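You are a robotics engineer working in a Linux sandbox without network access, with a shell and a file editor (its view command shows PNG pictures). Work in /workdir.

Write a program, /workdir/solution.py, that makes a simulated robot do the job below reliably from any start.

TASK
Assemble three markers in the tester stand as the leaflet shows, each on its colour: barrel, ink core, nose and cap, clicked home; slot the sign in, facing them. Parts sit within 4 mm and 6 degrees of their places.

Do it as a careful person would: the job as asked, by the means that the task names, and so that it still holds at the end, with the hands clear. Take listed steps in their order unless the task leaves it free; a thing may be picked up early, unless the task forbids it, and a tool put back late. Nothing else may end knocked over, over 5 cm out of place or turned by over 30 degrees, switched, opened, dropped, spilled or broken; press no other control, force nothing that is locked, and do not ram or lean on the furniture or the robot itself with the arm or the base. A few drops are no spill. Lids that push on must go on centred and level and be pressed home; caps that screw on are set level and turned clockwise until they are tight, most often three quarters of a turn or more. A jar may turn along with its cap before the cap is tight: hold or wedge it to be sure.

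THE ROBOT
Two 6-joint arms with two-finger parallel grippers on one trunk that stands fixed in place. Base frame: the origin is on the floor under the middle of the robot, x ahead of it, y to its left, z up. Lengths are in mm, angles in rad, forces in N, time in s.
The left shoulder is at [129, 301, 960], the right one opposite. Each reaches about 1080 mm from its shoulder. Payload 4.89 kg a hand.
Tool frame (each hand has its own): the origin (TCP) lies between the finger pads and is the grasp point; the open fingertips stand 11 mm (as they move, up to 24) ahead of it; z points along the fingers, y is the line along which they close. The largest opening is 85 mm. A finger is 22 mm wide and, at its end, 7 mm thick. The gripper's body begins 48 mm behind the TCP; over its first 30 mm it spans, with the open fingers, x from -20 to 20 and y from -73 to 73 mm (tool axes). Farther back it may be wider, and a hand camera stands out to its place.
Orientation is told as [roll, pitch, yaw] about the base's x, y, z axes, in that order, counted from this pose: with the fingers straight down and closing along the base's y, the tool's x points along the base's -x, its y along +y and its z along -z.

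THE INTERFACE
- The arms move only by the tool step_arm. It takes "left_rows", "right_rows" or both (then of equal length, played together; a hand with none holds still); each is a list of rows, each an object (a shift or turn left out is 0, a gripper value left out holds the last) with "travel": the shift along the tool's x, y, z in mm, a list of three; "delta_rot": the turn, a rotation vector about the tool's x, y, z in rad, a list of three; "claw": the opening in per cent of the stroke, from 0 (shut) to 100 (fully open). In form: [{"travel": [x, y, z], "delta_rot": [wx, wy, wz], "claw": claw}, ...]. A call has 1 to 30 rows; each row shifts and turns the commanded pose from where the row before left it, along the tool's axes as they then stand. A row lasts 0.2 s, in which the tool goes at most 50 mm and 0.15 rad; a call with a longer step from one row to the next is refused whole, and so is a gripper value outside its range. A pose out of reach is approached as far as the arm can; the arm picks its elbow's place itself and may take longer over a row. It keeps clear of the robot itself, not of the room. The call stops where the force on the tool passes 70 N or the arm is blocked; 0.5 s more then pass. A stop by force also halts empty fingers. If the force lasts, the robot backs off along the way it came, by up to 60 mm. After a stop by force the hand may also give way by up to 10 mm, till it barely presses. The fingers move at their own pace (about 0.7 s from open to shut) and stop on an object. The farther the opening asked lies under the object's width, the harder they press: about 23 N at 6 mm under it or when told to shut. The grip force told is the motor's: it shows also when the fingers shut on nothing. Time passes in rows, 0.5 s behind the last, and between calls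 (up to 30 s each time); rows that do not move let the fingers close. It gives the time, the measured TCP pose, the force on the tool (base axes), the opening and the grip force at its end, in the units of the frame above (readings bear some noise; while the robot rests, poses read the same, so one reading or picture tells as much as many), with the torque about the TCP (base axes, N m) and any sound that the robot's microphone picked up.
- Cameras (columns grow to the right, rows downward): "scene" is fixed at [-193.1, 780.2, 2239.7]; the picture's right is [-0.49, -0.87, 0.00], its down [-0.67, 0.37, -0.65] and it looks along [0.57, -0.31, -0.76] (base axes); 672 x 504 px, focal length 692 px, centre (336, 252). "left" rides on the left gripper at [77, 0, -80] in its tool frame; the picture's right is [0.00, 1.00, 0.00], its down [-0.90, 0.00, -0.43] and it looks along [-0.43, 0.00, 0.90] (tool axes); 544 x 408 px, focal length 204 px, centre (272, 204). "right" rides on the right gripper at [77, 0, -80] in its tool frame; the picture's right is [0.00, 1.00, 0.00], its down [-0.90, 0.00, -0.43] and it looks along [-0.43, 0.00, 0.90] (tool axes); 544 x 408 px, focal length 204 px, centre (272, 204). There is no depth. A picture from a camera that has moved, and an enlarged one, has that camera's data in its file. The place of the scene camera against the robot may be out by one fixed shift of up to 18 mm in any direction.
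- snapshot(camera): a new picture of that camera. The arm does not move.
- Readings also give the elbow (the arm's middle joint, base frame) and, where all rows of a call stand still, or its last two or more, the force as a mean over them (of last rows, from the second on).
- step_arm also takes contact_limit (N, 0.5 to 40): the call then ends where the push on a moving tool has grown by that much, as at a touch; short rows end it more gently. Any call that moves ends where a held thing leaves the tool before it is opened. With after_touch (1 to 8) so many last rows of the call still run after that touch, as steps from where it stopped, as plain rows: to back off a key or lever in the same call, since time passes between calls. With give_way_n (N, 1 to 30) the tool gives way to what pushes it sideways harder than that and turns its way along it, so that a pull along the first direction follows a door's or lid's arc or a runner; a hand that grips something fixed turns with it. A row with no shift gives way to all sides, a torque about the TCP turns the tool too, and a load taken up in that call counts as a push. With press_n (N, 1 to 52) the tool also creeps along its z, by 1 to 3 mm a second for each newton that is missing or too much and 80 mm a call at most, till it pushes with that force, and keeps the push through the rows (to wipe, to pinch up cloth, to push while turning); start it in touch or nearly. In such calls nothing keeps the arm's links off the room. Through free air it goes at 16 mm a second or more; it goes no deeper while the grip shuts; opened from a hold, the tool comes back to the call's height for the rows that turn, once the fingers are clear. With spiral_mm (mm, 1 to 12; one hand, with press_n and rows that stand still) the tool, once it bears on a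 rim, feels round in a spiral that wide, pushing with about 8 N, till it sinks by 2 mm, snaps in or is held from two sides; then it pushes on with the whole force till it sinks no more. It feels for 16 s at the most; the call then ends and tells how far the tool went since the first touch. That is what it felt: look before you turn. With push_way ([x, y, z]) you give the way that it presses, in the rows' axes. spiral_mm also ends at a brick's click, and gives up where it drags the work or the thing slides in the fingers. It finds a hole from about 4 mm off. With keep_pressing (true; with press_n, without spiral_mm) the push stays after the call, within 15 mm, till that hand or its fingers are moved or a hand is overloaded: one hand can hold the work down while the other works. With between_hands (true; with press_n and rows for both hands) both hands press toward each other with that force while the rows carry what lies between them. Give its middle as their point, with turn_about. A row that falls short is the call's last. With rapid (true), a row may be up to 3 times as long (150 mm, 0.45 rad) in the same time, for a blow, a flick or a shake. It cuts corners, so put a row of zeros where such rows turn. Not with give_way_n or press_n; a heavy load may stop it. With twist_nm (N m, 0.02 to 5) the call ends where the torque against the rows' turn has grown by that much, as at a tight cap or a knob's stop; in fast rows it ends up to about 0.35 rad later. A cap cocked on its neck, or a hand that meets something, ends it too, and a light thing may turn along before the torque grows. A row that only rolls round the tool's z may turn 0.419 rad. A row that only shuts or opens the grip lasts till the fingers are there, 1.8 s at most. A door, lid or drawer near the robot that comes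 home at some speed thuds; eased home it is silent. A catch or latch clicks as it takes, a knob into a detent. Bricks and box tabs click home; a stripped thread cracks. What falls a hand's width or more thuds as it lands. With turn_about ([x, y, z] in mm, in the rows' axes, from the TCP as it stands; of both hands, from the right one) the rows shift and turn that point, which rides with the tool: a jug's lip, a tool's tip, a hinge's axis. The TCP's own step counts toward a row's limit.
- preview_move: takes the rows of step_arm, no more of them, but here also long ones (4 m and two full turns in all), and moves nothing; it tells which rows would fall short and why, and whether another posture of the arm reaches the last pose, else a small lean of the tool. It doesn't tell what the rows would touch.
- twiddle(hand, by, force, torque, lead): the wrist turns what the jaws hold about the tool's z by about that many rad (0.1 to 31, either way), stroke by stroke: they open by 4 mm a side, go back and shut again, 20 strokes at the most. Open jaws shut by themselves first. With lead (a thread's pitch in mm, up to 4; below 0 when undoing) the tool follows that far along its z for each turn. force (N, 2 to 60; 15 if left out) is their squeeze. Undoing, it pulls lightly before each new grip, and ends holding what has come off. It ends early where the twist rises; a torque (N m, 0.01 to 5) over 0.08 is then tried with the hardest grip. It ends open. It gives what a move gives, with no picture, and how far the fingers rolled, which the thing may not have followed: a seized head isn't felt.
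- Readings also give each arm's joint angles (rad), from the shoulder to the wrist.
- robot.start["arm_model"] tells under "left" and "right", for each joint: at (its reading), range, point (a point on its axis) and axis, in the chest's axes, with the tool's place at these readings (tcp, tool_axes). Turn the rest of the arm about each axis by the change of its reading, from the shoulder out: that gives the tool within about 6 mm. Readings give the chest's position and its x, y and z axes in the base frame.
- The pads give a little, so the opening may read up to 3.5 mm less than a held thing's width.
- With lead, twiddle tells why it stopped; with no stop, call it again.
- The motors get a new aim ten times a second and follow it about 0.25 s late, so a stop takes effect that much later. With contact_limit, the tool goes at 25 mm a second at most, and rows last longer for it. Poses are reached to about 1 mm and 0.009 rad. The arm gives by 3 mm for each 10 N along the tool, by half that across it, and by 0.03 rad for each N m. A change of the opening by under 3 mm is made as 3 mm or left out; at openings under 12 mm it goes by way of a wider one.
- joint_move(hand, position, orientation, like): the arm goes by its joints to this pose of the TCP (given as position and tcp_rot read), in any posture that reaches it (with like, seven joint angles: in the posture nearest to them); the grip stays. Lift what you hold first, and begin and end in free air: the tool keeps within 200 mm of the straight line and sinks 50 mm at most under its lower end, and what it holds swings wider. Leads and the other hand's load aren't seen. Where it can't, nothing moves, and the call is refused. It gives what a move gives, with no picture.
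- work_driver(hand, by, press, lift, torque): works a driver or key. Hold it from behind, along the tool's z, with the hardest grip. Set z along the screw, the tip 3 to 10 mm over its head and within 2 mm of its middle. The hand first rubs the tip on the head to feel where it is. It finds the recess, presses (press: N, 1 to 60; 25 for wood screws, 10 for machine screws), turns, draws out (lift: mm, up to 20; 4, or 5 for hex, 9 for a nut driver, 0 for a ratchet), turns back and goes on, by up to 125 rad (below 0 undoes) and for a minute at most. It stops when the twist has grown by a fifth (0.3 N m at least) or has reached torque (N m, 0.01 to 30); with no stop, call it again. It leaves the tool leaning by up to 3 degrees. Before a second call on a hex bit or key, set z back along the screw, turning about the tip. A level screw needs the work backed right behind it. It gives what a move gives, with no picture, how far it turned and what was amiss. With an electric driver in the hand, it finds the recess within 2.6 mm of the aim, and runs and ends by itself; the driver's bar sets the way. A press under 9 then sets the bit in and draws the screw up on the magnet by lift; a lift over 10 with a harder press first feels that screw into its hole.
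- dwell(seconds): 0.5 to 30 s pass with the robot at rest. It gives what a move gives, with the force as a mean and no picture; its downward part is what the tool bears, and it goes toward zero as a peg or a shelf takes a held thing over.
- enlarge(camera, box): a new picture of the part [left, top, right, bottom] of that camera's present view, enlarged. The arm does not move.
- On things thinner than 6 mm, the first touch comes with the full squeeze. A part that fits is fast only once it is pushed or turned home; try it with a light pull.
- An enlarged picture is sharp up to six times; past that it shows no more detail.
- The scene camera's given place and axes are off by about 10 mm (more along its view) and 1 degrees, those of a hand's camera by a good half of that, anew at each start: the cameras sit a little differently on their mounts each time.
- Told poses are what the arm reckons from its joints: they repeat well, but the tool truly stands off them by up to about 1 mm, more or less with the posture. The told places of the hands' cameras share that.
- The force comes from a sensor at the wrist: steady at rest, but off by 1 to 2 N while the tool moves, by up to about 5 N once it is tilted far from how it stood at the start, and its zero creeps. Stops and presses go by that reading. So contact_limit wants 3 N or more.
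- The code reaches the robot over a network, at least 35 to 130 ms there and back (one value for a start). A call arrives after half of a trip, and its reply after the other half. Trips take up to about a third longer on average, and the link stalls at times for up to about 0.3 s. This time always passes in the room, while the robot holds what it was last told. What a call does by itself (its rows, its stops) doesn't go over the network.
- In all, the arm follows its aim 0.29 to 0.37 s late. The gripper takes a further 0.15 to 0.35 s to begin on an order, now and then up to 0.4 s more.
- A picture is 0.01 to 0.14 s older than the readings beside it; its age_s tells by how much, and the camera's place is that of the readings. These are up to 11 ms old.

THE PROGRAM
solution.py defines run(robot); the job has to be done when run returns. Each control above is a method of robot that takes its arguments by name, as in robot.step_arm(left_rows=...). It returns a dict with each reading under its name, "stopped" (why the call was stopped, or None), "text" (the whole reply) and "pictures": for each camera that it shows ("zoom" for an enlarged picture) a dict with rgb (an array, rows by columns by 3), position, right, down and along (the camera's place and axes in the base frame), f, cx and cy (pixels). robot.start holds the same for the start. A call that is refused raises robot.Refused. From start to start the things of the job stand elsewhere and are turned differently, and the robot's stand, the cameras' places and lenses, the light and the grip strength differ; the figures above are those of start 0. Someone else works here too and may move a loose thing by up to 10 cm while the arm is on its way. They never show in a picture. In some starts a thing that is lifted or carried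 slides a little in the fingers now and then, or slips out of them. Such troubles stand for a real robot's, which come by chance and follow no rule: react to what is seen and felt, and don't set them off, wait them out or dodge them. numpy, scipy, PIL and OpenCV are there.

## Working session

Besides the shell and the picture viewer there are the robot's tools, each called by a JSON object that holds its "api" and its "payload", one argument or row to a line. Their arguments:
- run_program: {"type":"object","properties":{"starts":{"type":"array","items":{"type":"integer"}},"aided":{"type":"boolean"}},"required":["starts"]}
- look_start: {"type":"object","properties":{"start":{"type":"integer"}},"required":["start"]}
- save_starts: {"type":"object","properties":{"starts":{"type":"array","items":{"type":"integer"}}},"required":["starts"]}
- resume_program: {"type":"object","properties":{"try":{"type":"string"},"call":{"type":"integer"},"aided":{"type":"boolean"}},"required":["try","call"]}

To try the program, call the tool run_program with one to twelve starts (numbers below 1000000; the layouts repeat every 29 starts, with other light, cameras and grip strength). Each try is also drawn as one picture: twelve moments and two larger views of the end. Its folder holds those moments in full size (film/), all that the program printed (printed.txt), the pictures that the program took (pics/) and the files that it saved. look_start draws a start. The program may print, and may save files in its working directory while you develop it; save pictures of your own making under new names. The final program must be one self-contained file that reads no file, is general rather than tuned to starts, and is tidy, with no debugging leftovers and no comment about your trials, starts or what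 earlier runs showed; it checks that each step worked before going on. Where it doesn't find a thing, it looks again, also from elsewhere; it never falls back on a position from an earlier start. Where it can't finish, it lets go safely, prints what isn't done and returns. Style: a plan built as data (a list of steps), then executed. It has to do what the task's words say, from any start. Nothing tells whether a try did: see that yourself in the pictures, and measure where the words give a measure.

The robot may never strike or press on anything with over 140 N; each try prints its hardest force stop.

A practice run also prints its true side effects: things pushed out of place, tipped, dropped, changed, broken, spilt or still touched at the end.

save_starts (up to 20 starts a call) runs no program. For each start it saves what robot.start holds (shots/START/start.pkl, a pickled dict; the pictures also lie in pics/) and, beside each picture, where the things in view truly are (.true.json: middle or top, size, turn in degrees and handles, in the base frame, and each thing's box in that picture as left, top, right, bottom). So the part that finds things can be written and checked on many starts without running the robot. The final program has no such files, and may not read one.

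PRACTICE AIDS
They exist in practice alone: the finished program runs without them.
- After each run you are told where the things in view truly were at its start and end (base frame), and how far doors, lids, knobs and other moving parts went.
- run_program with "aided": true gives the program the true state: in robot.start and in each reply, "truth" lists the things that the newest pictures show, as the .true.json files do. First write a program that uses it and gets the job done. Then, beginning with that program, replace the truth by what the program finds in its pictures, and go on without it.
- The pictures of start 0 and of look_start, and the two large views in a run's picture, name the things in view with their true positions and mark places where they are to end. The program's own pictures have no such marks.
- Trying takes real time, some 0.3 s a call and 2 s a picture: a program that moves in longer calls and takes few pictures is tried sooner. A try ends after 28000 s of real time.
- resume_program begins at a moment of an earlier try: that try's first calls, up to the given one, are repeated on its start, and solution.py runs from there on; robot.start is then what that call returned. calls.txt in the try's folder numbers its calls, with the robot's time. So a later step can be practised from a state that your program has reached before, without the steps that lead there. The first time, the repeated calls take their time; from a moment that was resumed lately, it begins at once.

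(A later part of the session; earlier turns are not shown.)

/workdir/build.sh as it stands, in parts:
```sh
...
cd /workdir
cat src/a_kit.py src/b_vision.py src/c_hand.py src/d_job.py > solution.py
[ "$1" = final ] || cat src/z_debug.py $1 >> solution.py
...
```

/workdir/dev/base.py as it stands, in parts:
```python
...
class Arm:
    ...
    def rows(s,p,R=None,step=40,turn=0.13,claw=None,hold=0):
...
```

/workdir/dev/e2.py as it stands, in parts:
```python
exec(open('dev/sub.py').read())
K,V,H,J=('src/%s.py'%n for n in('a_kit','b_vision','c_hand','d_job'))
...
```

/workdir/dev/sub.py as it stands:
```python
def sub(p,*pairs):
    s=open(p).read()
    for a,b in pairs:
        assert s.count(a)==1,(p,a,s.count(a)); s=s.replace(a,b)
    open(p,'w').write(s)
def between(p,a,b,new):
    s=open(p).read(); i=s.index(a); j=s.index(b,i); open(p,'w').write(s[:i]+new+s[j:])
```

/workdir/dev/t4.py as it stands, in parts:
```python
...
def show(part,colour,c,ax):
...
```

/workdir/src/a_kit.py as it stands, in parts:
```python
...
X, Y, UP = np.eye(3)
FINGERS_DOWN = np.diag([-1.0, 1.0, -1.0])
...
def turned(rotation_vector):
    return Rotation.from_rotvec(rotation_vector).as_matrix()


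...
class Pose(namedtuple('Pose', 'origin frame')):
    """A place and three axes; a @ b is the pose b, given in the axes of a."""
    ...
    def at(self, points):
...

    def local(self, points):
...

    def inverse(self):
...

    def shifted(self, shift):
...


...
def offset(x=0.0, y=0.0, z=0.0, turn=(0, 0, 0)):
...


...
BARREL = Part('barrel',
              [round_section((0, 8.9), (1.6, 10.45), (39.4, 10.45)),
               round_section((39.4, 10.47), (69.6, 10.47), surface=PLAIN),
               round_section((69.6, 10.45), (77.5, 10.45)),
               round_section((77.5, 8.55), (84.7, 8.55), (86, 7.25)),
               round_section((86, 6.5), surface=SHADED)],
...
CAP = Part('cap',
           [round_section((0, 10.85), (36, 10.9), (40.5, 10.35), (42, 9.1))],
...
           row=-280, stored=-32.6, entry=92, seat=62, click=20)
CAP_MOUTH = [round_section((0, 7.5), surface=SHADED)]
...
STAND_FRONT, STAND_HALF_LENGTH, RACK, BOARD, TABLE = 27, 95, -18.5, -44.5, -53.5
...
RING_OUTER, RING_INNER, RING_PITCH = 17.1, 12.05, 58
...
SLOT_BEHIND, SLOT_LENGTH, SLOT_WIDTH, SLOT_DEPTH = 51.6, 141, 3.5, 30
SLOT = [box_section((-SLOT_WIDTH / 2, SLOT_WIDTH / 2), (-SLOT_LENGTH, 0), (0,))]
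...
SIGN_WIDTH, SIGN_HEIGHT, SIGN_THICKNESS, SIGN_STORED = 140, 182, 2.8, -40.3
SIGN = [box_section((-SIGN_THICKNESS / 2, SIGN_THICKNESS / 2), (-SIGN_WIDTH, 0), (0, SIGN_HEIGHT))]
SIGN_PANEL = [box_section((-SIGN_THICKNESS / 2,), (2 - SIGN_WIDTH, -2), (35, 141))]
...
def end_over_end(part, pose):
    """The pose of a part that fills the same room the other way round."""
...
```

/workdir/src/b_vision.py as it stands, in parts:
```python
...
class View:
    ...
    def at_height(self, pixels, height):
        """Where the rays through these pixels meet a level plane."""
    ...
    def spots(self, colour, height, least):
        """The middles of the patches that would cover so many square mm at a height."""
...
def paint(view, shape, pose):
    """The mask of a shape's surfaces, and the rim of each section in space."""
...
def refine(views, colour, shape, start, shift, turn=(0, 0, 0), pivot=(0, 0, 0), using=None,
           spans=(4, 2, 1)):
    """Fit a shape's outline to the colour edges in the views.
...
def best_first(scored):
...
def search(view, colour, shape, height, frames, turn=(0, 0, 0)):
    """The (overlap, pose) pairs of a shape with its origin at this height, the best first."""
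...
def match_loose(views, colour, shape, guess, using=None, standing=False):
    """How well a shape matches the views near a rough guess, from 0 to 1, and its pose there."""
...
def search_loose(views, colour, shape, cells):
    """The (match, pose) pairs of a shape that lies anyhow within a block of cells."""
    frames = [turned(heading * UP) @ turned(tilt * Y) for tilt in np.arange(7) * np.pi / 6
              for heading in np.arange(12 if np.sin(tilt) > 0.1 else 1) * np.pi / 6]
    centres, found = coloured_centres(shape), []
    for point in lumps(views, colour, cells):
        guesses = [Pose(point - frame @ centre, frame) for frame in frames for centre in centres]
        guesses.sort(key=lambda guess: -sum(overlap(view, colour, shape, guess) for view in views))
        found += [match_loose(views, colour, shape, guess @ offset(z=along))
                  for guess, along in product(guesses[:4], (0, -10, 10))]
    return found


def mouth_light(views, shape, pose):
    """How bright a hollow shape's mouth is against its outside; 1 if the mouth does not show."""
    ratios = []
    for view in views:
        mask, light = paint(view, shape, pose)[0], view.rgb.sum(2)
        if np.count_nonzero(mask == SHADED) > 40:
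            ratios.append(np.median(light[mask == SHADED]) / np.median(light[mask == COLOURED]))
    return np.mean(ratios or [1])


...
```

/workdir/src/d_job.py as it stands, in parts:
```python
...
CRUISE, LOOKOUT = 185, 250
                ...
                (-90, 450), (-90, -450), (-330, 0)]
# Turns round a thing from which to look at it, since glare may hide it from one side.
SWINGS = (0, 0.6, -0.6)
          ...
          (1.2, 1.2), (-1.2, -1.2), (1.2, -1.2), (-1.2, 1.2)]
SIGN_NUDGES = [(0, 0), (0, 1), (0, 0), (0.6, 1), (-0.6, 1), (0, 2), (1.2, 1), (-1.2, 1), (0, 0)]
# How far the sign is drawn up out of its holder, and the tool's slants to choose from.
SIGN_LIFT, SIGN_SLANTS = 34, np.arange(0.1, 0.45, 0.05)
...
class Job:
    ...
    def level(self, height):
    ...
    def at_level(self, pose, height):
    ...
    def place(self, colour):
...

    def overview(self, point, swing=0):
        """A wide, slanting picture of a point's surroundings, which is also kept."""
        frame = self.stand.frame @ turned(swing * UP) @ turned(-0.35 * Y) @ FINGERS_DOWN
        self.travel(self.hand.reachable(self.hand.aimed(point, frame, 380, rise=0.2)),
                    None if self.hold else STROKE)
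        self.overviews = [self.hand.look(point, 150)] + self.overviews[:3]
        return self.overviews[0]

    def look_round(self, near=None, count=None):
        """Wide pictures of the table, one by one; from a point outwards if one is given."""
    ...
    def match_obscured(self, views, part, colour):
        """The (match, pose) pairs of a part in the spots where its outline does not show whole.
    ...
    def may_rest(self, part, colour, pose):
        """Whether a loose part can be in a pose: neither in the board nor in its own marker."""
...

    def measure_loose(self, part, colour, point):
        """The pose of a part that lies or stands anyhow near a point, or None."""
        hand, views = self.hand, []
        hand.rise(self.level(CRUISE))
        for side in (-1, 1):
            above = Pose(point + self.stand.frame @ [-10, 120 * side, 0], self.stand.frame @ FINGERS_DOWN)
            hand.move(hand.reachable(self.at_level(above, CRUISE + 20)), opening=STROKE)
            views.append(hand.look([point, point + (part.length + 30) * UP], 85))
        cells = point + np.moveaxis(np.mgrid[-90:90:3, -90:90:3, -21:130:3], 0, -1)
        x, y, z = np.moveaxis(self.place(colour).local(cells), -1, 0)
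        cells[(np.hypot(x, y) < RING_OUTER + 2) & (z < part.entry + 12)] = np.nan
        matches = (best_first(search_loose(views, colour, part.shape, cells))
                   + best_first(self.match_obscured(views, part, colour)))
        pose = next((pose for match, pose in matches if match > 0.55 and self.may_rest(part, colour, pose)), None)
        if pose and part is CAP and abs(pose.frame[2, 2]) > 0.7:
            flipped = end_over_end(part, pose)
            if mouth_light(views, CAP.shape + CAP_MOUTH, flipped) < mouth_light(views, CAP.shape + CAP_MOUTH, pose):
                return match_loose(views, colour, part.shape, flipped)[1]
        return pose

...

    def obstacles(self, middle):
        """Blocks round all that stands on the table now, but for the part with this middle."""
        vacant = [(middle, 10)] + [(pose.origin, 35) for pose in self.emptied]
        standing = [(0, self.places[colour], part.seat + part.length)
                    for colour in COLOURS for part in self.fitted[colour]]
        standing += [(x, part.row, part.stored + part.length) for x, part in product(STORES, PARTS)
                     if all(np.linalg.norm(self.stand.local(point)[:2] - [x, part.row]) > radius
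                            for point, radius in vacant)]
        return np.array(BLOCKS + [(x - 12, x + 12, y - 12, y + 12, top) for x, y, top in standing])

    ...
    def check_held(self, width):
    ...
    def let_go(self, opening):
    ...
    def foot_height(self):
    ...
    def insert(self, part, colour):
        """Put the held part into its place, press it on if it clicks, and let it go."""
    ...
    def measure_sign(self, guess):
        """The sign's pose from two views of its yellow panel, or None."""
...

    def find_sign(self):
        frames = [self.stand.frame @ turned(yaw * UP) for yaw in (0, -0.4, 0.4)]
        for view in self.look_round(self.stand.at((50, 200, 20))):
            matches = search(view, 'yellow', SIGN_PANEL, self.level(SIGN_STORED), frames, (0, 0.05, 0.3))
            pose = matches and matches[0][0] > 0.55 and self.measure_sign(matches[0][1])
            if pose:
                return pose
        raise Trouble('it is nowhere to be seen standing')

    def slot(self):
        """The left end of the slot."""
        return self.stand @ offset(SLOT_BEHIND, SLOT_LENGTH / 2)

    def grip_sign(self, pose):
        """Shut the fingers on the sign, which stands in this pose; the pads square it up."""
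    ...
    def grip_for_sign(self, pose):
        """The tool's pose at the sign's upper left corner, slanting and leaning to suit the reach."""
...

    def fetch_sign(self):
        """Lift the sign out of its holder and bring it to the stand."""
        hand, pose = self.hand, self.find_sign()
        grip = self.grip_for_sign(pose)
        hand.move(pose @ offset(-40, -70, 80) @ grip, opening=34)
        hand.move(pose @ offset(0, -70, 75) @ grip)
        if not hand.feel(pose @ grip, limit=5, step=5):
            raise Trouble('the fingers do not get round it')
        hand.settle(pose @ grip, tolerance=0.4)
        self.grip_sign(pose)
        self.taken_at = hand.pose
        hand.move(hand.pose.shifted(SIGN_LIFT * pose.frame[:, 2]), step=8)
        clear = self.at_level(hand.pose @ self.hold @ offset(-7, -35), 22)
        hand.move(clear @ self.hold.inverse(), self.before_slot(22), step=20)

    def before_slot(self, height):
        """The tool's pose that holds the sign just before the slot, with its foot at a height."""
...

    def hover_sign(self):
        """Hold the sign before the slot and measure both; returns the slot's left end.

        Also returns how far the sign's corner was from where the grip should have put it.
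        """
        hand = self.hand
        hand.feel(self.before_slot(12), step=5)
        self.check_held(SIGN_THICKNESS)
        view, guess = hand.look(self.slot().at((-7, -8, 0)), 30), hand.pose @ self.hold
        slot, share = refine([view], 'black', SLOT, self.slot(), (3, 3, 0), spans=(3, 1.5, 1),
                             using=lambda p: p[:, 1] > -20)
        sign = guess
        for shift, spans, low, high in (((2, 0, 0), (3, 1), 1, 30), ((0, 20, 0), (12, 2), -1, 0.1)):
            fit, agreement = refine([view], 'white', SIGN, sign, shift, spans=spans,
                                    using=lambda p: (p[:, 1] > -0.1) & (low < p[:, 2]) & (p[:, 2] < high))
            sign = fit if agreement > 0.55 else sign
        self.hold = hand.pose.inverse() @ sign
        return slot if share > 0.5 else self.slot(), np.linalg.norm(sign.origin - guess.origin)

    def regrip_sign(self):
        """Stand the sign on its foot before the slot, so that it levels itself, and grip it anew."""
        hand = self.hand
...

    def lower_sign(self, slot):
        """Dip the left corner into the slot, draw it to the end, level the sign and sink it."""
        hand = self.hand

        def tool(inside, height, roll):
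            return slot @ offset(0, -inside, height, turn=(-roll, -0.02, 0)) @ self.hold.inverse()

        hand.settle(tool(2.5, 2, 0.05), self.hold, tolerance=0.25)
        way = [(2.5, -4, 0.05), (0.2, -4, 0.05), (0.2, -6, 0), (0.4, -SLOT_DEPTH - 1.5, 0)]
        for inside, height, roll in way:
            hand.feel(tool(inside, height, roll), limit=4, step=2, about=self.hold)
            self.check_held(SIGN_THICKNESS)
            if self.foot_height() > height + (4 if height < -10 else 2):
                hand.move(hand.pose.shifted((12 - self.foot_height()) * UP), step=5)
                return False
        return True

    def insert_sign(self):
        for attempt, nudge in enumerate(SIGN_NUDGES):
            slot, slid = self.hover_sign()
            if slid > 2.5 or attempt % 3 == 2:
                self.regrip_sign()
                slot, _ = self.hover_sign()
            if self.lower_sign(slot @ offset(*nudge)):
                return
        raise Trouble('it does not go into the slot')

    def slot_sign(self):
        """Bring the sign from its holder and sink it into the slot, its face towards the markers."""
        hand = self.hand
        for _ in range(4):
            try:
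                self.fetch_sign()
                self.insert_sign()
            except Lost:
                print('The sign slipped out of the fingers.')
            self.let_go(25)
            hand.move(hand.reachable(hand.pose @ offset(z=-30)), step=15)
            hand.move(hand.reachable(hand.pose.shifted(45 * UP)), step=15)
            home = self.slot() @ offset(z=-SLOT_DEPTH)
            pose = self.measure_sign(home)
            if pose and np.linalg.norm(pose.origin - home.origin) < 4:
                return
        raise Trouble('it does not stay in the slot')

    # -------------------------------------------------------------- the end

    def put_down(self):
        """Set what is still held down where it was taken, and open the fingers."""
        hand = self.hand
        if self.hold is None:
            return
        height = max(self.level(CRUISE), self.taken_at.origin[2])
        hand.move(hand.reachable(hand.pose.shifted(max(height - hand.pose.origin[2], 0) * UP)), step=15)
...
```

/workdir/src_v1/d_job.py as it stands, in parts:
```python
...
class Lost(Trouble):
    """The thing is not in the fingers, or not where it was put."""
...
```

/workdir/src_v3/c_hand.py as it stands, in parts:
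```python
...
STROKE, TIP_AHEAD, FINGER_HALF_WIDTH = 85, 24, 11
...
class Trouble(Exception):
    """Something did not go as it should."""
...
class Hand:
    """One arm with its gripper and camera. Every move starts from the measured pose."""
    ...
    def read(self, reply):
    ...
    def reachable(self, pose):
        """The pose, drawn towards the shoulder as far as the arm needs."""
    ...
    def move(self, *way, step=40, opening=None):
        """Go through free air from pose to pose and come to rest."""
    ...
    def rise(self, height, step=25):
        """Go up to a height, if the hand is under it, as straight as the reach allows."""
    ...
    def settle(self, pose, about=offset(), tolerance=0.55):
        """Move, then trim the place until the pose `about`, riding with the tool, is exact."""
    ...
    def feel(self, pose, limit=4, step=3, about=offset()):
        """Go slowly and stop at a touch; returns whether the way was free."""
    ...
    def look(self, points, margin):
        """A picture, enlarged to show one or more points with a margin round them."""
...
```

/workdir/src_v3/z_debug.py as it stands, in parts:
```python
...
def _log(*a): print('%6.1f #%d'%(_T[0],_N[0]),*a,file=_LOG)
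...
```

View /workdir/v/a.png

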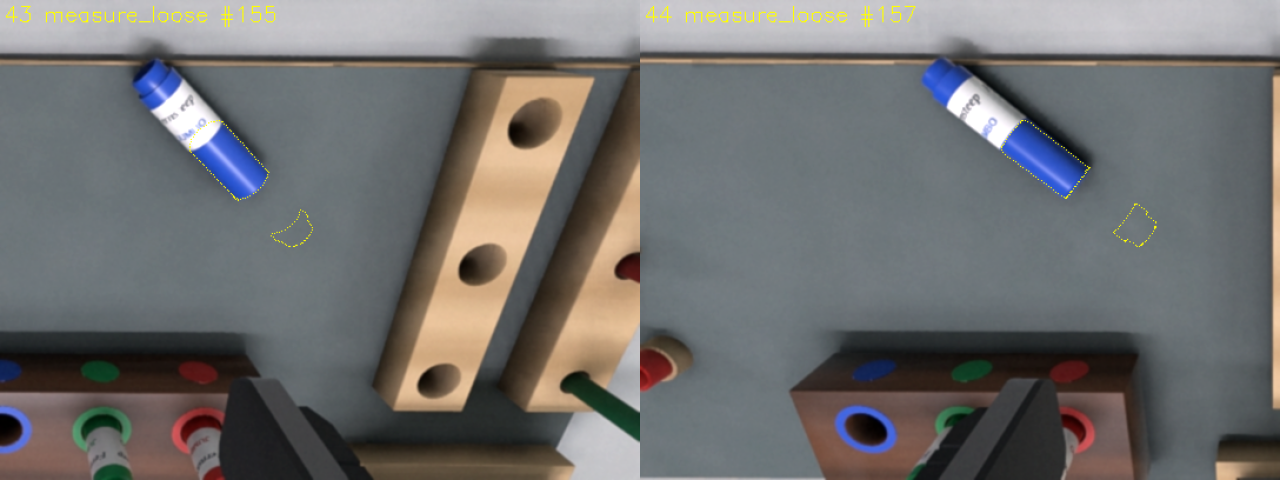

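```bash
cd /workdir && cat > /tmp/e3.py <<'EOF'
exec(open('dev/sub.py').read())
sub('src/b_vision.py',
('''        found += [match_loose(views, colour, shape, guess @ offset(z=along))
                  for guess, along in product(guesses[:4], (0, -10, 10))]
''','''        matches = best_first(match_loose(views, colour, shape, guess @ offset(z=along))
                             for guess, along in product(guesses[:4], (0, -10, 10)))
        best = matches[0][1]
        flipped = best @ offset(z=2 * best.local(point)[2], turn=np.pi * Y)
        found += matches + [match_loose(views, colour, shape, flipped)]
'''))
between('src/d_job.py','    def measure_loose(','    def obstacles(','''    def measure_loose(self, part, colour, point, lookout):
        """The pose of a part that lies or stands anyhow near a point, or None."""
        hand, views = self.hand, []
        hand.rise(self.level(CRUISE))
        for side in (-1, 1):
            above = Pose(point, self.stand.frame) @ offset(lookout[0], side * lookout[1])
            above = self.at_level(above @ Pose(np.zeros(3), FINGERS_DOWN), CRUISE + 20)
            hand.move(hand.reachable(above), opening=STROKE)
            views.append(hand.look([point, point + (part.length + 30) * UP], 85))
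        cells = point + np.moveaxis(np.mgrid[-90:90:3, -90:90:3, -21:130:3], 0, -1)
        x, y, z = np.moveaxis(self.place(colour).local(cells), -1, 0)
        cells[(np.hypot(x, y) < RING_OUTER + 2) & (z < part.entry + 12)] = np.nan
        for match, pose in (best_first(search_loose(views, colour, part.shape, cells))
                            + best_first(self.match_obscured(views, part, colour))):
            if match > 0.55 and self.may_rest(part, colour, pose):
                upright_cap = part is CAP and abs(pose.frame[2, 2]) > 0.7
                if upright_cap and mouth_light(views, end_over_end(CAP, pose)) < mouth_light(views, pose):
                    return match_loose(views, colour, CAP.shape, end_over_end(CAP, pose))[1]
                return pose
        return None

    def find_loose(self, part, colour, near):
        """The pose of a part that is neither stored nor in its place, sought from a point outwards."""
        height = self.level(BOARD + 10)
        for lookout in CLOSE_LOOKOUTS:
            tried = []
            for view in self.look_round(near):
                points = [view.at_height(spot, height) for spot in view.spots(colour, height, 150)]
                points = [point for point in points
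                          if all(np.linalg.norm(point - other) > 25 for other in tried)]
                for point in sorted(points, key=lambda point: np.linalg.norm(point - near))[:4]:
                    tried.append(point)
                    pose = self.measure_loose(part, colour, point, lookout)
                    if pose:
                        return pose
        raise Trouble('it is nowhere to be seen')

''')
sub('src/b_vision.py',
('''def mouth_light(views, shape, pose):
    """How bright a hollow shape's mouth is against its outside; 1 if the mouth does not show."""''',
'''def mouth_light(views, pose):
    """How bright the mouth of a cap in this pose is against its outside; 1 if it does not show."""'''),
("paint(view, shape, pose)[0], view.rgb.sum(2)","paint(view, CAP.shape + CAP_MOUTH, pose)[0], view.rgb.sum(2)"))
sub('src/d_job.py',
('''# Turns round a thing from''','''# From where to look at a loose part, in pairs: so far beyond it, and so far to either side.
CLOSE_LOOKOUTS = [(-10, 120), (60, 60)]
# Turns round a thing from'''),
('''    def overview(self, point, swing=0):
        """A wide, slanting picture of a point's surroundings, which is also kept."""
        frame = self.stand.frame @ turned(swing * UP) @ turned(-0.35 * Y) @ FINGERS_DOWN
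''','''    def overview(self, point, swing=0, slant=0.35):
        """A wide, slanting picture of a point's surroundings, which is also kept."""
        frame = self.stand.frame @ turned(swing * UP) @ turned(-slant * Y) @ FINGERS_DOWN
'''),
('''SIGN_NUDGES = [''','''# The same for the sign: across the slot, and towards its end.
SIGN_NUDGES = ['''))
between('src/d_job.py','    def find_sign(self):','    def slot(self):','''    def spot_sign(self, view, height, leans):
        """The sign's pose, if a view shows it with its foot at this height; else None."""
        frames = [self.stand.frame @ turned(yaw * UP) @ turned(-lean * Y)
                  for yaw, lean in product((0, -0.2, 0.2, -0.4, 0.4), leans)]
        matches = search(view, 'yellow', SIGN_PANEL, self.level(height), frames, (0, 0.05, 0.3))
        return self.measure_sign(matches[0][1]) if matches and matches[0][0] > 0.45 else None

    def find_sign(self):
        """The sign's pose in its holder or, after a slip, leaning on the markers."""
        at_holder, at_markers = self.stand.at((50, 200, 20)), self.stand.at((20, 0, 70))
        for swing in SWINGS:
            pose = (self.spot_sign(self.overview(at_holder, swing), SIGN_STORED, (0,))
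                    or self.spot_sign(self.overview(at_markers, swing, 0.8), 0, (0.25, 0.45)))
            if pose:
                return pose
        for view in self.look_round(at_holder):
            pose = self.spot_sign(view, SIGN_STORED, (0,))
            if pose:
                return pose
        raise Trouble('it is nowhere to be seen standing')

''')
between('src/d_job.py','    def fetch_sign(self):','    def lower_sign(','''    def fetch_sign(self):
        """Lift the sign from where it stands and bring it before the slot."""
        hand, pose = self.hand, self.find_sign()
        grip = self.grip_for_sign(pose)
        hand.move(hand.reachable(pose @ offset(-40, -70, 80) @ grip), opening=34)
        hand.move(pose @ offset(0, -70, 75) @ grip)
        if not hand.feel(pose @ grip, limit=5, step=5):
            raise Trouble('the fingers do not get round it')
        hand.settle(pose @ grip, tolerance=0.4)
        self.grip_sign(pose)
        self.taken_at = hand.pose
        hand.move(hand.pose.shifted(SIGN_LIFT * pose.frame[:, 2]), step=8)
        way = [self.before_slot(22)]
        if self.foot_height() < 10:
            way.insert(0, self.at_level(hand.pose @ self.hold @ offset(-7, -35), 22) @ self.hold.inverse())
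        hand.move(*way, step=14)

    def before_slot(self, height):
        """The tool's pose that holds the sign just before the slot, with its foot at a height."""
        return self.slot() @ offset(-14, -3, height, turn=-0.04 * Y) @ self.hold.inverse()

    def measure_corner(self, view, guess):
        """The held sign's pose, from its left edge across and from the end of its foot along."""
        across = {'shift': (2, 0, 0), 'spans': (3, 1),
                  'using': lambda p: (p[:, 1] > -0.1) & (abs(p[:, 2] - 15) < 14)}
        along = {'shift': (0, 20, 0), 'spans': (12, 2), 'using': lambda p: (p[:, 1] > -0.1) & (p[:, 2] < 0.1)}
        for slid in (0, 15, 30):
            pose, _ = refine([view], 'white', SIGN, guess @ offset(y=slid), **across)
            pose, foot_share = refine([view], 'white', SIGN, pose, **along)
            pose, edge_share = refine([view], 'white', SIGN, pose, **across)
            if min(foot_share, edge_share) > 0.55:
                return pose
        return guess

    def hover_sign(self):
        """Hold the sign before the slot and measure both.

        Returns the slot's left end, and whether the sign has slid in the fingers.
        """
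        hand = self.hand
        touched = not hand.feel(self.before_slot(12), step=5)
        self.check_held(SIGN_THICKNESS)
        view, guess = hand.look(self.slot().at((-7, 0, 0)), 34), hand.pose @ self.hold
        slot, share = refine([view], 'black', SLOT, self.slot(), (3, 3, 0), spans=(3, 1.5, 1),
                             using=lambda p: p[:, 1] > -20)
        sign = self.measure_corner(view, guess)
        self.hold = hand.pose.inverse() @ sign
        return slot if share > 0.5 else self.slot(), touched or np.linalg.norm(sign.origin - guess.origin) > 2.5

    def regrip_sign(self):
        """Stand the sign on its foot before the slot, so that it levels itself, and grip it anew."""
        hand = self.hand
        hand.move(self.before_slot(max(self.foot_height(), 12)), step=8)
        hand.feel(self.before_slot(-10), step=2)
        standing = self.at_level(hand.pose @ self.hold, 0)
        hand.grip(13)
        hand.feel(standing @ self.hold.inverse(), step=5)
        self.grip_sign(standing)
        hand.move(self.before_slot(12), step=5)

''')
between('src/d_job.py','    def insert_sign(self):','    # -------------------------------------------------------------- the end','''    def insert_sign(self):
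        for attempt, nudge in enumerate(SIGN_NUDGES):
            slot, slid = self.hover_sign()
            if slid or attempt % 3 == 2:
                self.regrip_sign()
                slot, _ = self.hover_sign()
            if self.lower_sign(slot @ offset(*nudge)):
                return
        raise Trouble('it does not go into the slot')

    def slot_sign(self):
        """Bring the sign from its holder and sink it into the slot, its face towards the markers."""
        hand = self.hand
        for _ in range(6):
            try:
                if self.hold is None:
                    self.fetch_sign()
                else:
                    hand.rise(hand.pose.origin[2] + 48, step=8)
                    self.regrip_sign()
                self.insert_sign()
            except Lost:
                print('The sign slipped in the fingers.')
                hand.grip(0)
                if hand.opening > 0.6 * SIGN_THICKNESS:
                    continue
            self.let_go(25)
            hand.move(hand.reachable(hand.pose @ offset(z=-30)), step=15)
            hand.move(hand.reachable(hand.pose.shifted(45 * UP)), step=15)
            home = self.slot() @ offset(z=-SLOT_DEPTH)
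            pose = self.measure_sign(home)
            if pose and np.linalg.norm(pose.origin - home.origin) < 4:
                return
        raise Trouble('it does not stay in the slot')

''')
EOF
python /tmp/e3.py && cat > dev/sdrop.py <<'EOF'
# ---- dev: drop the sign on purpose; MODE 0 keeps it between the fingers, MODE 1 lets it fall over ----
import random
_rng=random.Random(int(time.time()*1000)); _SD=[]; _SJ=[None]
_slot=Job.slot_sign
def _s(self):
    _SJ[0]=self; _SD[:]=[(_rng.uniform(5,300),0),(_rng.uniform(30,40),1)]; _log('=== FIT tester sign drop',_SD); _slot(self)
_splay=Hand.play; _ARM=[False]
_hov=Job.hover_sign
def _h(self):
    r=_hov(self)
    if len(_SD)==1:
        _SD.pop(); self.hand.move(self.before_slot(_rng.uniform(3,22)).shifted(np.array([_rng.uniform(0,10),_rng.uniform(0,40),0])))
        try: _splay(self.hand,[{'claw':100}]+[{'travel':[0,0,0]}]*3)
        except Lost: pass
        self.hand.move(self.hand.pose.shifted(np.array([-15,0,0]))); self.hand.move(self.hand.reachable(self.hand.pose.shifted(np.array([-25,0,75]))),step=10)
        _log('=== DROPPED over',self.hand.pose.origin); raise Lost('on purpose')
    return r
Job.hover_sign=_h
def _sp(self,rows,**o):
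    j=_SJ[0]
    if j and j.hold and len(_SD)==2 and not o:
        for i,r in enumerate(rows):
            _SD[0]=(_SD[0][0]-np.linalg.norm(r.get('travel',[0,0,0])),0)
            if _SD[0][0]<0:
                _SD.pop(0); k=max(i-1,0); rows=[dict(r) for r in rows[:i+3]]; rows[k].setdefault('travel',[0,0,0]); rows[k]['claw']=14
                try: _splay(self,rows+[{'travel':[0,0,0]}]*2)
                except Lost: pass
                _log('=== DROPPED at',self.pose.origin); raise Lost('dropped on purpose')
    return _splay(self,rows,**o)
Hand.play=_sp
PLAN=[s._replace(action=_s) if s.action is _slot else s for s in PLAN]
EOF
./build.sh dev/sdrop.py && cat > /tmp/t.py <<'EOF'
exec(open('dev/off2.py').read())
V=views('024_start51'); point=np.array([695,362,760.])
cells = point + np.moveaxis(np.mgrid[-90:90:3, -90:90:3, -21:130:3], 0, -1)
print([(round(m,2),p.frame[:,2].round(2)) for m,p in best_first(search_loose(V[43:45],'blue',BARREL.shape,cells))[:3]])
EOF
python /tmp/t.py
```

```text
1550 solution.py
[(np.float64(0.91), array([-0.67, -0.74, -0.01])), (np.float64(0.32), array([ 0.67,  0.74, -0.03])), (np.float64(0.31), array([ 0.67,  0.74, -0.03]))]
```

{"api": "run_program", "payload": {
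  "starts": [19,50,54,55,56],
  "aided": true
}}

```text
start 19: the program ran to its end; ended at 731 s after 438 calls; force stops 0; side effects: none; picture: runs/025_start19/film.png
truly, at the start (base frame, mm): red marker barrel middle [870.0, 450.0, 796.0], turned -90.0 degrees; red ink core middle [795.0, 530.0, 800.0], turned -90.0 degrees; green marker barrel middle [720.0, 450.0, 796.0], turned -90.0 degrees; green ink core middle [870.0, 530.0, 800.0], turned -90.0 degrees; blue marker barrel middle [795.0, 450.0, 796.0], turned -90.0 degrees; blue ink core middle [720.0, 530.0, 800.0], turned -90.0 degrees; tester sign middle [946.0, 477.0, 844.0], turned -90.0 degrees; red marker nose middle [870.0, 50.0, 783.0], turned -90.0 degrees; red jumbo cap middle [720.0, -30.0, 782.0], turned -90.0 degrees; green marker nose middle [795.0, 50.0, 783.0], turned -90.0 degrees; green jumbo cap middle [870.0, -30.0, 782.0], turned -90.0 degrees; blue marker nose middle [720.0, 50.0, 783.0], turned -90.0 degrees; blue jumbo cap middle [795.0, -30.0, 782.0], turned -90.0 degrees
truly, at the end (base frame, mm): red marker barrel middle [895.0, 308.0, 806.0], turned -90.0 degrees; red ink core middle [895.0, 308.0, 814.0], turned -90.0 degrees; green marker barrel middle [895.0, 250.0, 806.0], turned -90.0 degrees; green ink core middle [895.0, 250.0, 814.0], turned -90.0 degrees; blue marker barrel middle [895.0, 192.0, 806.0], turned -90.0 degrees; blue ink core middle [895.0, 193.0, 814.0], turned -89.0 degrees; tester sign middle [945.0, 250.0, 854.0], turned -90.0 degrees; red marker nose middle [895.0, 308.0, 863.0], turned 133.0 degrees; red jumbo cap middle [895.0, 308.0, 876.0], turned -91.0 degrees; green marker nose middle [895.0, 250.0, 863.0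], turned -90.0 degrees; green jumbo cap middle [895.0, 250.0, 876.0], turned -90.0 degrees; blue marker nose middle [895.0, 192.0, 863.0], turned -90.0 degrees; blue jumbo cap middle [895.0, 192.0, 876.0], turned -90.0 degrees; marker kit board middle [835.0, 250.0, 757.0], turned -90.0 degrees; tester stand middle [913.0, 250.0, 771.0], turned -90.0 degrees
The red nose slipped out of the fingers.
The sign slipped in the fingers.
The sign slipped in the fingers.
All steps done.

start 50: the program ran to its end; ended at 675 s after 420 calls; force stops 0; side effects: none; picture: runs/025_start50/film.png
truly, at the start (base frame, mm): red marker barrel middle [870.0, 450.0, 796.0], turned -90.0 degrees; red ink core middle [795.0, 530.0, 800.0], turned -90.0 degrees; green marker barrel middle [720.0, 450.0, 796.0], turned -90.0 degrees; green ink core middle [870.0, 530.0, 800.0], turned -90.0 degrees; blue marker barrel middle [795.0, 450.0, 796.0], turned -90.0 degrees; blue ink core middle [720.0, 530.0, 800.0], turned -90.0 degrees; tester sign middle [946.0, 477.0, 844.0], turned -90.0 degrees; red marker nose middle [870.0, 50.0, 783.0], turned -90.0 degrees; red jumbo cap middle [720.0, -30.0, 782.0], turned -90.0 degrees; green marker nose middle [795.0, 50.0, 783.0], turned -90.0 degrees; green jumbo cap middle [870.0, -30.0, 782.0], turned -90.0 degrees; blue marker nose middle [720.0, 50.0, 783.0], turned -90.0 degrees; blue jumbo cap middle [795.0, -30.0, 782.0], turned -90.0 degrees
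truly, at the end (base frame, mm): red marker barrel middle [895.0, 308.0, 806.0], turned -90.0 degrees; red ink core middle [895.0, 308.0, 814.0], turned -67.0 degrees; green marker barrel middle [895.0, 250.0, 806.0], turned -90.0 degrees; green ink core middle [894.0, 250.0, 814.0], turned -90.0 degrees; blue marker barrel middle [895.0, 192.0, 806.0], turned -90.0 degrees; blue ink core middle [894.0, 193.0, 814.0], turned -89.0 degrees; tester sign middle [1022.0, 352.0, 772.0], turned -87.0 degrees; red marker nose middle [895.0, 308.0, 863.0], turned -90.0 degrees; red jumbo cap middle [895.0, 308.0, 876.0], turned -90.0 degrees; green marker nose middle [895.0, 250.0, 863.0], turned -90.0 degrees; green jumbo cap middle [895.0, 250.0, 876.0], turned -118.0 degrees; blue marker nose middle [895.0, 192.0, 863.0], turned -90.0 degrees; blue jumbo cap middle [895.0, 192.0, 876.0], turned -74.0 degrees; marker kit board middle [835.0, 250.0, 757.0], turned -90.0 degrees; tester stand middle [913.0, 250.0, 771.0], turned -90.0 degrees
The green cap slipped out of the fingers.
The green cap slipped out of the fingers.
The green cap slipped out of the fingers.
The sign slipped in the fingers.
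Could not slot the sign in: it is nowhere to be seen standing.
Not done: slot the sign in.

start 54: the program ran to its end; ended at 594 s after 360 calls; force stops 0; side effects: none; picture: runs/025_start54/film.png
truly, at the start (base frame, mm): red marker barrel middle [820.0, 550.0, 796.0], turned -90.0 degrees; red ink core middle [745.0, 630.0, 800.0], turned -90.0 degrees; green marker barrel middle [670.0, 550.0, 796.0], turned -90.0 degrees; green ink core middle [820.0, 630.0, 800.0], turned -90.0 degrees; blue marker barrel middle [745.0, 550.0, 796.0], turned -90.0 degrees; blue ink core middle [670.0, 630.0, 800.0], turned -90.0 degrees; tester sign middle [896.0, 577.0, 844.0], turned -90.0 degrees; red marker nose middle [820.0, 150.0, 783.0], turned -90.0 degrees; red jumbo cap middle [670.0, 70.0, 782.0], turned -90.0 degrees; green marker nose middle [745.0, 150.0, 783.0], turned -90.0 degrees; green jumbo cap middle [820.0, 70.0, 782.0], turned -90.0 degrees; blue marker nose middle [670.0, 150.0, 783.0], turned -90.0 degrees; blue jumbo cap middle [745.0, 70.0, 782.0], turned -90.0 degrees; marker kit board middle [785.0, 350.0, 757.0], turned -90.0 degrees
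truly, at the end (base frame, mm): red marker barrel middle [844.0, 408.0, 806.0], turned -90.0 degrees; red ink core middle [845.0, 407.0, 814.0], turned -91.0 degrees; green marker barrel middle [844.0, 350.0, 806.0], turned -90.0 degrees; green ink core middle [844.0, 350.0, 814.0], turned -91.0 degrees; blue marker barrel middle [844.0, 292.0, 806.0], turned -90.0 degrees; blue ink core middle [844.0, 292.0, 814.0], turned -90.0 degrees; tester sign middle [949.0, 660.0, 763.0], turned 10.0 degrees; red marker nose middle [844.0, 408.0, 863.0], turned -90.0 degrees; red jumbo cap middle [844.0, 408.0, 876.0], turned -90.0 degrees; green marker nose middle [844.0, 350.0, 863.0], turned -90.0 degrees; green jumbo cap middle [844.0, 350.0, 876.0], turned -90.0 degrees; blue marker nose middle [844.0, 292.0, 863.0], turned -90.0 degrees; blue jumbo cap middle [844.0, 292.0, 876.0], turned -90.0 degrees; marker kit board middle [785.0, 350.0, 757.0], turned -90.0 degrees; tester stand middle [863.0, 350.0, 771.0], turned -90.0 degrees
The sign slipped in the fingers.
Could not slot the sign in: it is nowhere to be seen standing.
Not done: slot the sign in.

start 55: the program ran to its end; ended at 626 s after 387 calls; force stops 0; side effects: none; picture: runs/025_start55/film.png
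truly, at the start (base frame, mm): red marker barrel middle [820.0, 450.0, 796.0], turned -90.0 degrees; red ink core middle [745.0, 530.0, 800.0], turned -90.0 degrees; green marker barrel middle [670.0, 450.0, 796.0], turned -90.0 degrees; green ink core middle [820.0, 530.0, 800.0], turned -90.0 degrees; blue marker barrel middle [745.0, 450.0, 796.0], turned -90.0 degrees; blue ink core middle [670.0, 530.0, 800.0], turned -90.0 degrees; tester sign middle [896.0, 477.0, 844.0], turned -90.0 degrees; red marker nose middle [820.0, 50.0, 783.0], turned -90.0 degrees; red jumbo cap middle [670.0, -30.0, 782.0], turned -90.0 degrees; green marker nose middle [745.0, 50.0, 783.0], turned -90.0 degrees; green jumbo cap middle [820.0, -30.0, 782.0], turned -90.0 degrees; blue marker nose middle [670.0, 50.0, 783.0], turned -90.0 degrees; blue jumbo cap middle [745.0, -30.0, 782.0], turned -90.0 degrees; marker kit board middle [785.0, 250.0, 757.0], turned -90.0 degrees
truly, at the end (base frame, mm): red marker barrel middle [845.0, 308.0, 806.0], turned -90.0 degrees; red ink core middle [844.0, 308.0, 814.0], turned -89.0 degrees; green marker barrel middle [845.0, 250.0, 806.0], turned -90.0 degrees; green ink core middle [845.0, 250.0, 814.0], turned -90.0 degrees; blue marker barrel middle [845.0, 192.0, 806.0], turned -90.0 degrees; blue ink core middle [844.0, 191.0, 814.0], turned -90.0 degrees; tester sign middle [894.0, 251.0, 854.0], turned -90.0 degrees; red marker nose middle [845.0, 308.0, 863.0], turned -90.0 degrees; red jumbo cap middle [845.0, 308.0, 876.0], turned -90.0 degrees; green marker nose middle [845.0, 250.0, 863.0], turned -90.0 degrees; green jumbo cap middle [845.0, 250.0, 876.0], turned -90.0 degrees; blue marker nose middle [845.0,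 192.0, 863.0], turned -90.0 degrees; blue jumbo cap middle [845.0, 192.0, 876.0], turned -91.0 degrees; marker kit board middle [785.0, 250.0, 757.0], turned -90.0 degrees; tester stand middle [863.0, 250.0, 771.0], turned -90.0 degrees
The sign slipped in the fingers.
The sign slipped in the fingers.
All steps done.

start 56: the program ran to its end; ended at 658 s after 392 calls; force stops 0; side effects: none; picture: runs/025_start56/film.png
truly, at the start (base frame, mm): red marker barrel middle [820.0, 550.0, 796.0], turned -90.0 degrees; red ink core middle [745.0, 630.0, 800.0], turned -90.0 degrees; green marker barrel middle [670.0, 550.0, 796.0], turned -90.0 degrees; green ink core middle [820.0, 630.0, 800.0], turned -90.0 degrees; blue marker barrel middle [745.0, 550.0, 796.0], turned -90.0 degrees; blue ink core middle [670.0, 630.0, 800.0], turned -90.0 degrees; tester sign middle [896.0, 577.0, 844.0], turned -90.0 degrees; red marker nose middle [820.0, 150.0, 783.0], turned -90.0 degrees; red jumbo cap middle [670.0, 70.0, 782.0], turned -90.0 degrees; green marker nose middle [745.0, 150.0, 783.0], turned -90.0 degrees; green jumbo cap middle [820.0, 70.0, 782.0], turned -90.0 degrees; blue marker nose middle [670.0, 150.0, 783.0], turned -90.0 degrees; blue jumbo cap middle [745.0, 70.0, 782.0], turned -90.0 degrees; marker kit board middle [785.0, 350.0, 757.0], turned -90.0 degrees
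truly, at the end (base frame, mm): red marker barrel middle [843.0, 408.0, 806.0], turned -90.0 degrees; red ink core middle [842.0, 407.0, 814.0], turned -90.0 degrees; green marker barrel middle [844.0, 349.0, 806.0], turned -90.0 degrees; green ink core middle [844.0, 349.0, 814.0], turned -91.0 degrees; blue marker barrel middle [845.0, 292.0, 806.0], turned -90.0 degrees; tester sign middle [858.0, 415.0, 876.0], turned -83.0 degrees; red jumbo cap middle [839.0, 407.0, 876.0], turned -90.0 degrees; green marker nose middle [844.0, 349.0, 863.0], turned -90.0 degrees; green jumbo cap middle [844.0, 349.0, 876.0], turned -89.0 degrees; blue marker nose middle [845.0, 292.0, 863.0], turned -90.0 degrees; blue jumbo cap middle [845.0, 292.0, 876.0], turned -90.0 degrees; marker kit board middle [785.0, 350.0, 757.0], turned -90.0 degrees; tester stand middle [863.0, 350.0, 771.0], turned -90.0 degrees
The sign slipped in the fingers.
The sign slipped in the fingers.
Could not slot the sign in: it is nowhere to be seen standing.
Not done: slot the sign in.
```

```bash
cd /workdir && cat build.sh && wc -l src/*.py && cat src/a_kit.py
```

```text
#!/bin/sh
cd /workdir
cat src/a_kit.py src/b_vision.py src/c_hand.py src/d_job.py > solution.py
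[ "$1" = final ] || cat src/z_debug.py $1 >> solution.py
python -m py_compile solution.py && wc -l solution.py
  166 src/a_kit.py
  278 src/b_vision.py
  169 src/c_hand.py
  833 src/d_job.py
   73 src/z_debug.py
 1519 total
"""Assemble three markers in the tester stand and slot the sign in behind them.

The left hand does the work, guided by its own camera, the wrist force and the
microphone. Lengths are in mm, angles in rad and forces in N.
"""
from collections import namedtuple
from itertools import chain, dropwhile, product

import cv2
import numpy as np
from scipy.ndimage import gaussian_filter1d, label, map_coordinates
from scipy.optimize import least_squares
from scipy.spatial.transform import Rotation

# ------------------------------------------------------------------ geometry

X, Y, UP = np.eye(3)
FINGERS_DOWN = np.diag([-1.0, 1.0, -1.0])


def unit(vector):
    return vector / np.linalg.norm(vector)


def turned(rotation_vector):
    return Rotation.from_rotvec(rotation_vector).as_matrix()


def turn_between(start, end):
    """The rotation vector that takes one frame to another, in the first frame's axes."""
    return Rotation.from_matrix(start.T @ end).as_rotvec()


def frame_of(z, y):
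    """The frame with this z axis whose y axis comes nearest to the given one."""
    x = unit(np.cross(y, z))
    return np.c_[x, np.cross(unit(z), x), unit(z)]


class Pose(namedtuple('Pose', 'origin frame')):
    """A place and three axes; a @ b is the pose b, given in the axes of a."""

    def __matmul__(self, other):
        return Pose(self.at(other.origin), self.frame @ other.frame)

    def at(self, points):
        return self.origin + np.asarray(points) @ self.frame.T

    def local(self, points):
        return (points - self.origin) @ self.frame

    def inverse(self):
        return Pose(self.local(np.zeros(3)), self.frame.T)

    def shifted(self, shift):
        return Pose(self.origin + shift, self.frame)


def grid(*spans):
    """Points that fill a box."""
    return np.array(list(product(*(np.linspace(*span, 5) for span in spans))))


def offset(x=0.0, y=0.0, z=0.0, turn=(0, 0, 0)):
    return Pose(np.array([x, y, z], float), turned(turn))


# ------------------------------------------------------------------ the kit

# A shape is a list of convex sections, given by their corners in the thing's own axes.
Section = namedtuple('Section', 'corners surface')
PLAIN, COLOURED, SHADED = range(3)


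def round_section(*outline, surface=COLOURED):
    """A body of revolution from (height, radius) pairs."""
    angles = np.linspace(0, 2 * np.pi, 48, endpoint=False)
    return Section(np.array([(r * np.cos(a), r * np.sin(a), h) for h, r in outline for a in angles]),
                   surface)


def box_section(xs, ys, zs):
    return Section(np.array(list(product(xs, ys, zs)), float), COLOURED)


def cut(shape, low):
    """What is left of a shape above a height."""
    return [Section(np.maximum(corners, [-np.inf, -np.inf, low]), surface)
            for corners, surface in shape if corners[:, 2].max() > low]


COLOURS = ('red', 'green', 'blue')

# From the part's foot:  hidden, what its rack covers; tips, where the fingertips end on it;
#                        ledge, where its full width ends.
# From the stand:        row, where it is kept; stored, the height of its foot there;
#                        entry, where the foot meets its place; seat, where the foot ends.
# click is the push that snaps it home.
Part = namedtuple('Part', 'name shape length width hidden tips ledge row stored entry seat click')

BARREL = Part('barrel',
              [round_section((0, 8.9), (1.6, 10.45), (39.4, 10.45)),
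               round_section((39.4, 10.47), (69.6, 10.47), surface=PLAIN),
               round_section((69.6, 10.45), (77.5, 10.45)),
               round_section((77.5, 8.55), (84.7, 8.55), (86, 7.25)),
               round_section((86, 6.5), surface=SHADED)],
              length=86, width=21, hidden=19, tips=58, ledge=77.5,
              row=200, stored=-39.6, entry=0, seat=-30, click=0)
CORE = Part('ink core',
            [round_section((0, 4.55), (1.55, 6.1), (92.45, 6.1), (94, 4.55))],
            length=94, width=12.4, hidden=19, tips=76, ledge=94,
            row=280, stored=-40.2, entry=56, seat=-26, click=0)
NOSE = Part('nose',
            [round_section((0, 10.45), (14, 10.45)),
             round_section((14, 8.15), (24, 8.15), (34, 4.2)),
             round_section((34, 2.45), (41, 2.45), (43.7, 1))],
            length=44, width=21, hidden=0, tips=3, ledge=14,
            row=-200, stored=-32.6, entry=68, seat=48, click=22)
CAP = Part('cap',
           [round_section((0, 10.85), (36, 10.9), (40.5, 10.35), (42, 9.1))],
           length=42, width=22.2, hidden=0, tips=16, ledge=42,
           row=-280, stored=-32.6, entry=92, seat=62, click=20)
CAP_MOUTH = [round_section((0, 7.5), surface=SHADED)]
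PARTS = (BARREL, CORE, NOSE, CAP)

# The stand's axes start in its middle ring: x towards the slot, y along the row of rings.
STAND_FRONT, STAND_HALF_LENGTH, RACK, BOARD, TABLE = 27, 95, -18.5, -44.5, -53.5
STORES, PEG = (-24, -99, -174), ((13, 0), (6, 8))
RING_OUTER, RING_INNER, RING_PITCH = 17.1, 12.05, 58
RING = [round_section((0, RING_OUTER)), round_section((0.01, RING_INNER), surface=PLAIN)]
SLOT_BEHIND, SLOT_LENGTH, SLOT_WIDTH, SLOT_DEPTH = 51.6, 141, 3.5, 30
SLOT = [box_section((-SLOT_WIDTH / 2, SLOT_WIDTH / 2), (-SLOT_LENGTH, 0), (0,))]

# What rises from the table, as (x from, x to, y from, y to, top).
BLOCKS = [
    (-199, 81, -320, 320, BOARD),
    (-STAND_FRONT, 65, -STAND_HALF_LENGTH, STAND_HALF_LENGTH, 0),
    *((-195, -3, part.row - 19, part.row + 19, RACK) for part in (BARREL, CORE)),
    *((x - radius, x + radius, part.row - radius, part.row + radius, part.stored + rise)
      for x, part, (radius, rise) in product(STORES, (NOSE, CAP), PEG)),
    (40, 80, 142, 316, -26),    # the sign's holder
    (42, 66, 155, 300, 143),    # the sign
]

# The sign's axes start at the left end of its foot: x out of its back, z up its edge.
SIGN_WIDTH, SIGN_HEIGHT, SIGN_THICKNESS, SIGN_STORED = 140, 182, 2.8, -40.3
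SIGN = [box_section((-SIGN_THICKNESS / 2, SIGN_THICKNESS / 2), (-SIGN_WIDTH, 0), (0, SIGN_HEIGHT))]
SIGN_PANEL = [box_section((-SIGN_THICKNESS / 2,), (2 - SIGN_WIDTH, -2), (35, 141))]


def waist(part):
    """The height on a part that comes to lie between the middles of the pads."""
    return part.tips + 10


def end_over_end(part, pose):
    """The pose of a part that fills the same room the other way round."""
    return pose @ offset(z=part.length, turn=np.pi * Y)


def station(parts):
    """The shape of one place in the stand with these parts in it."""
    return RING + cut([Section(corners + part.seat * UP, surface)
                       for part in parts for corners, surface in part.shape], 0.02)
```

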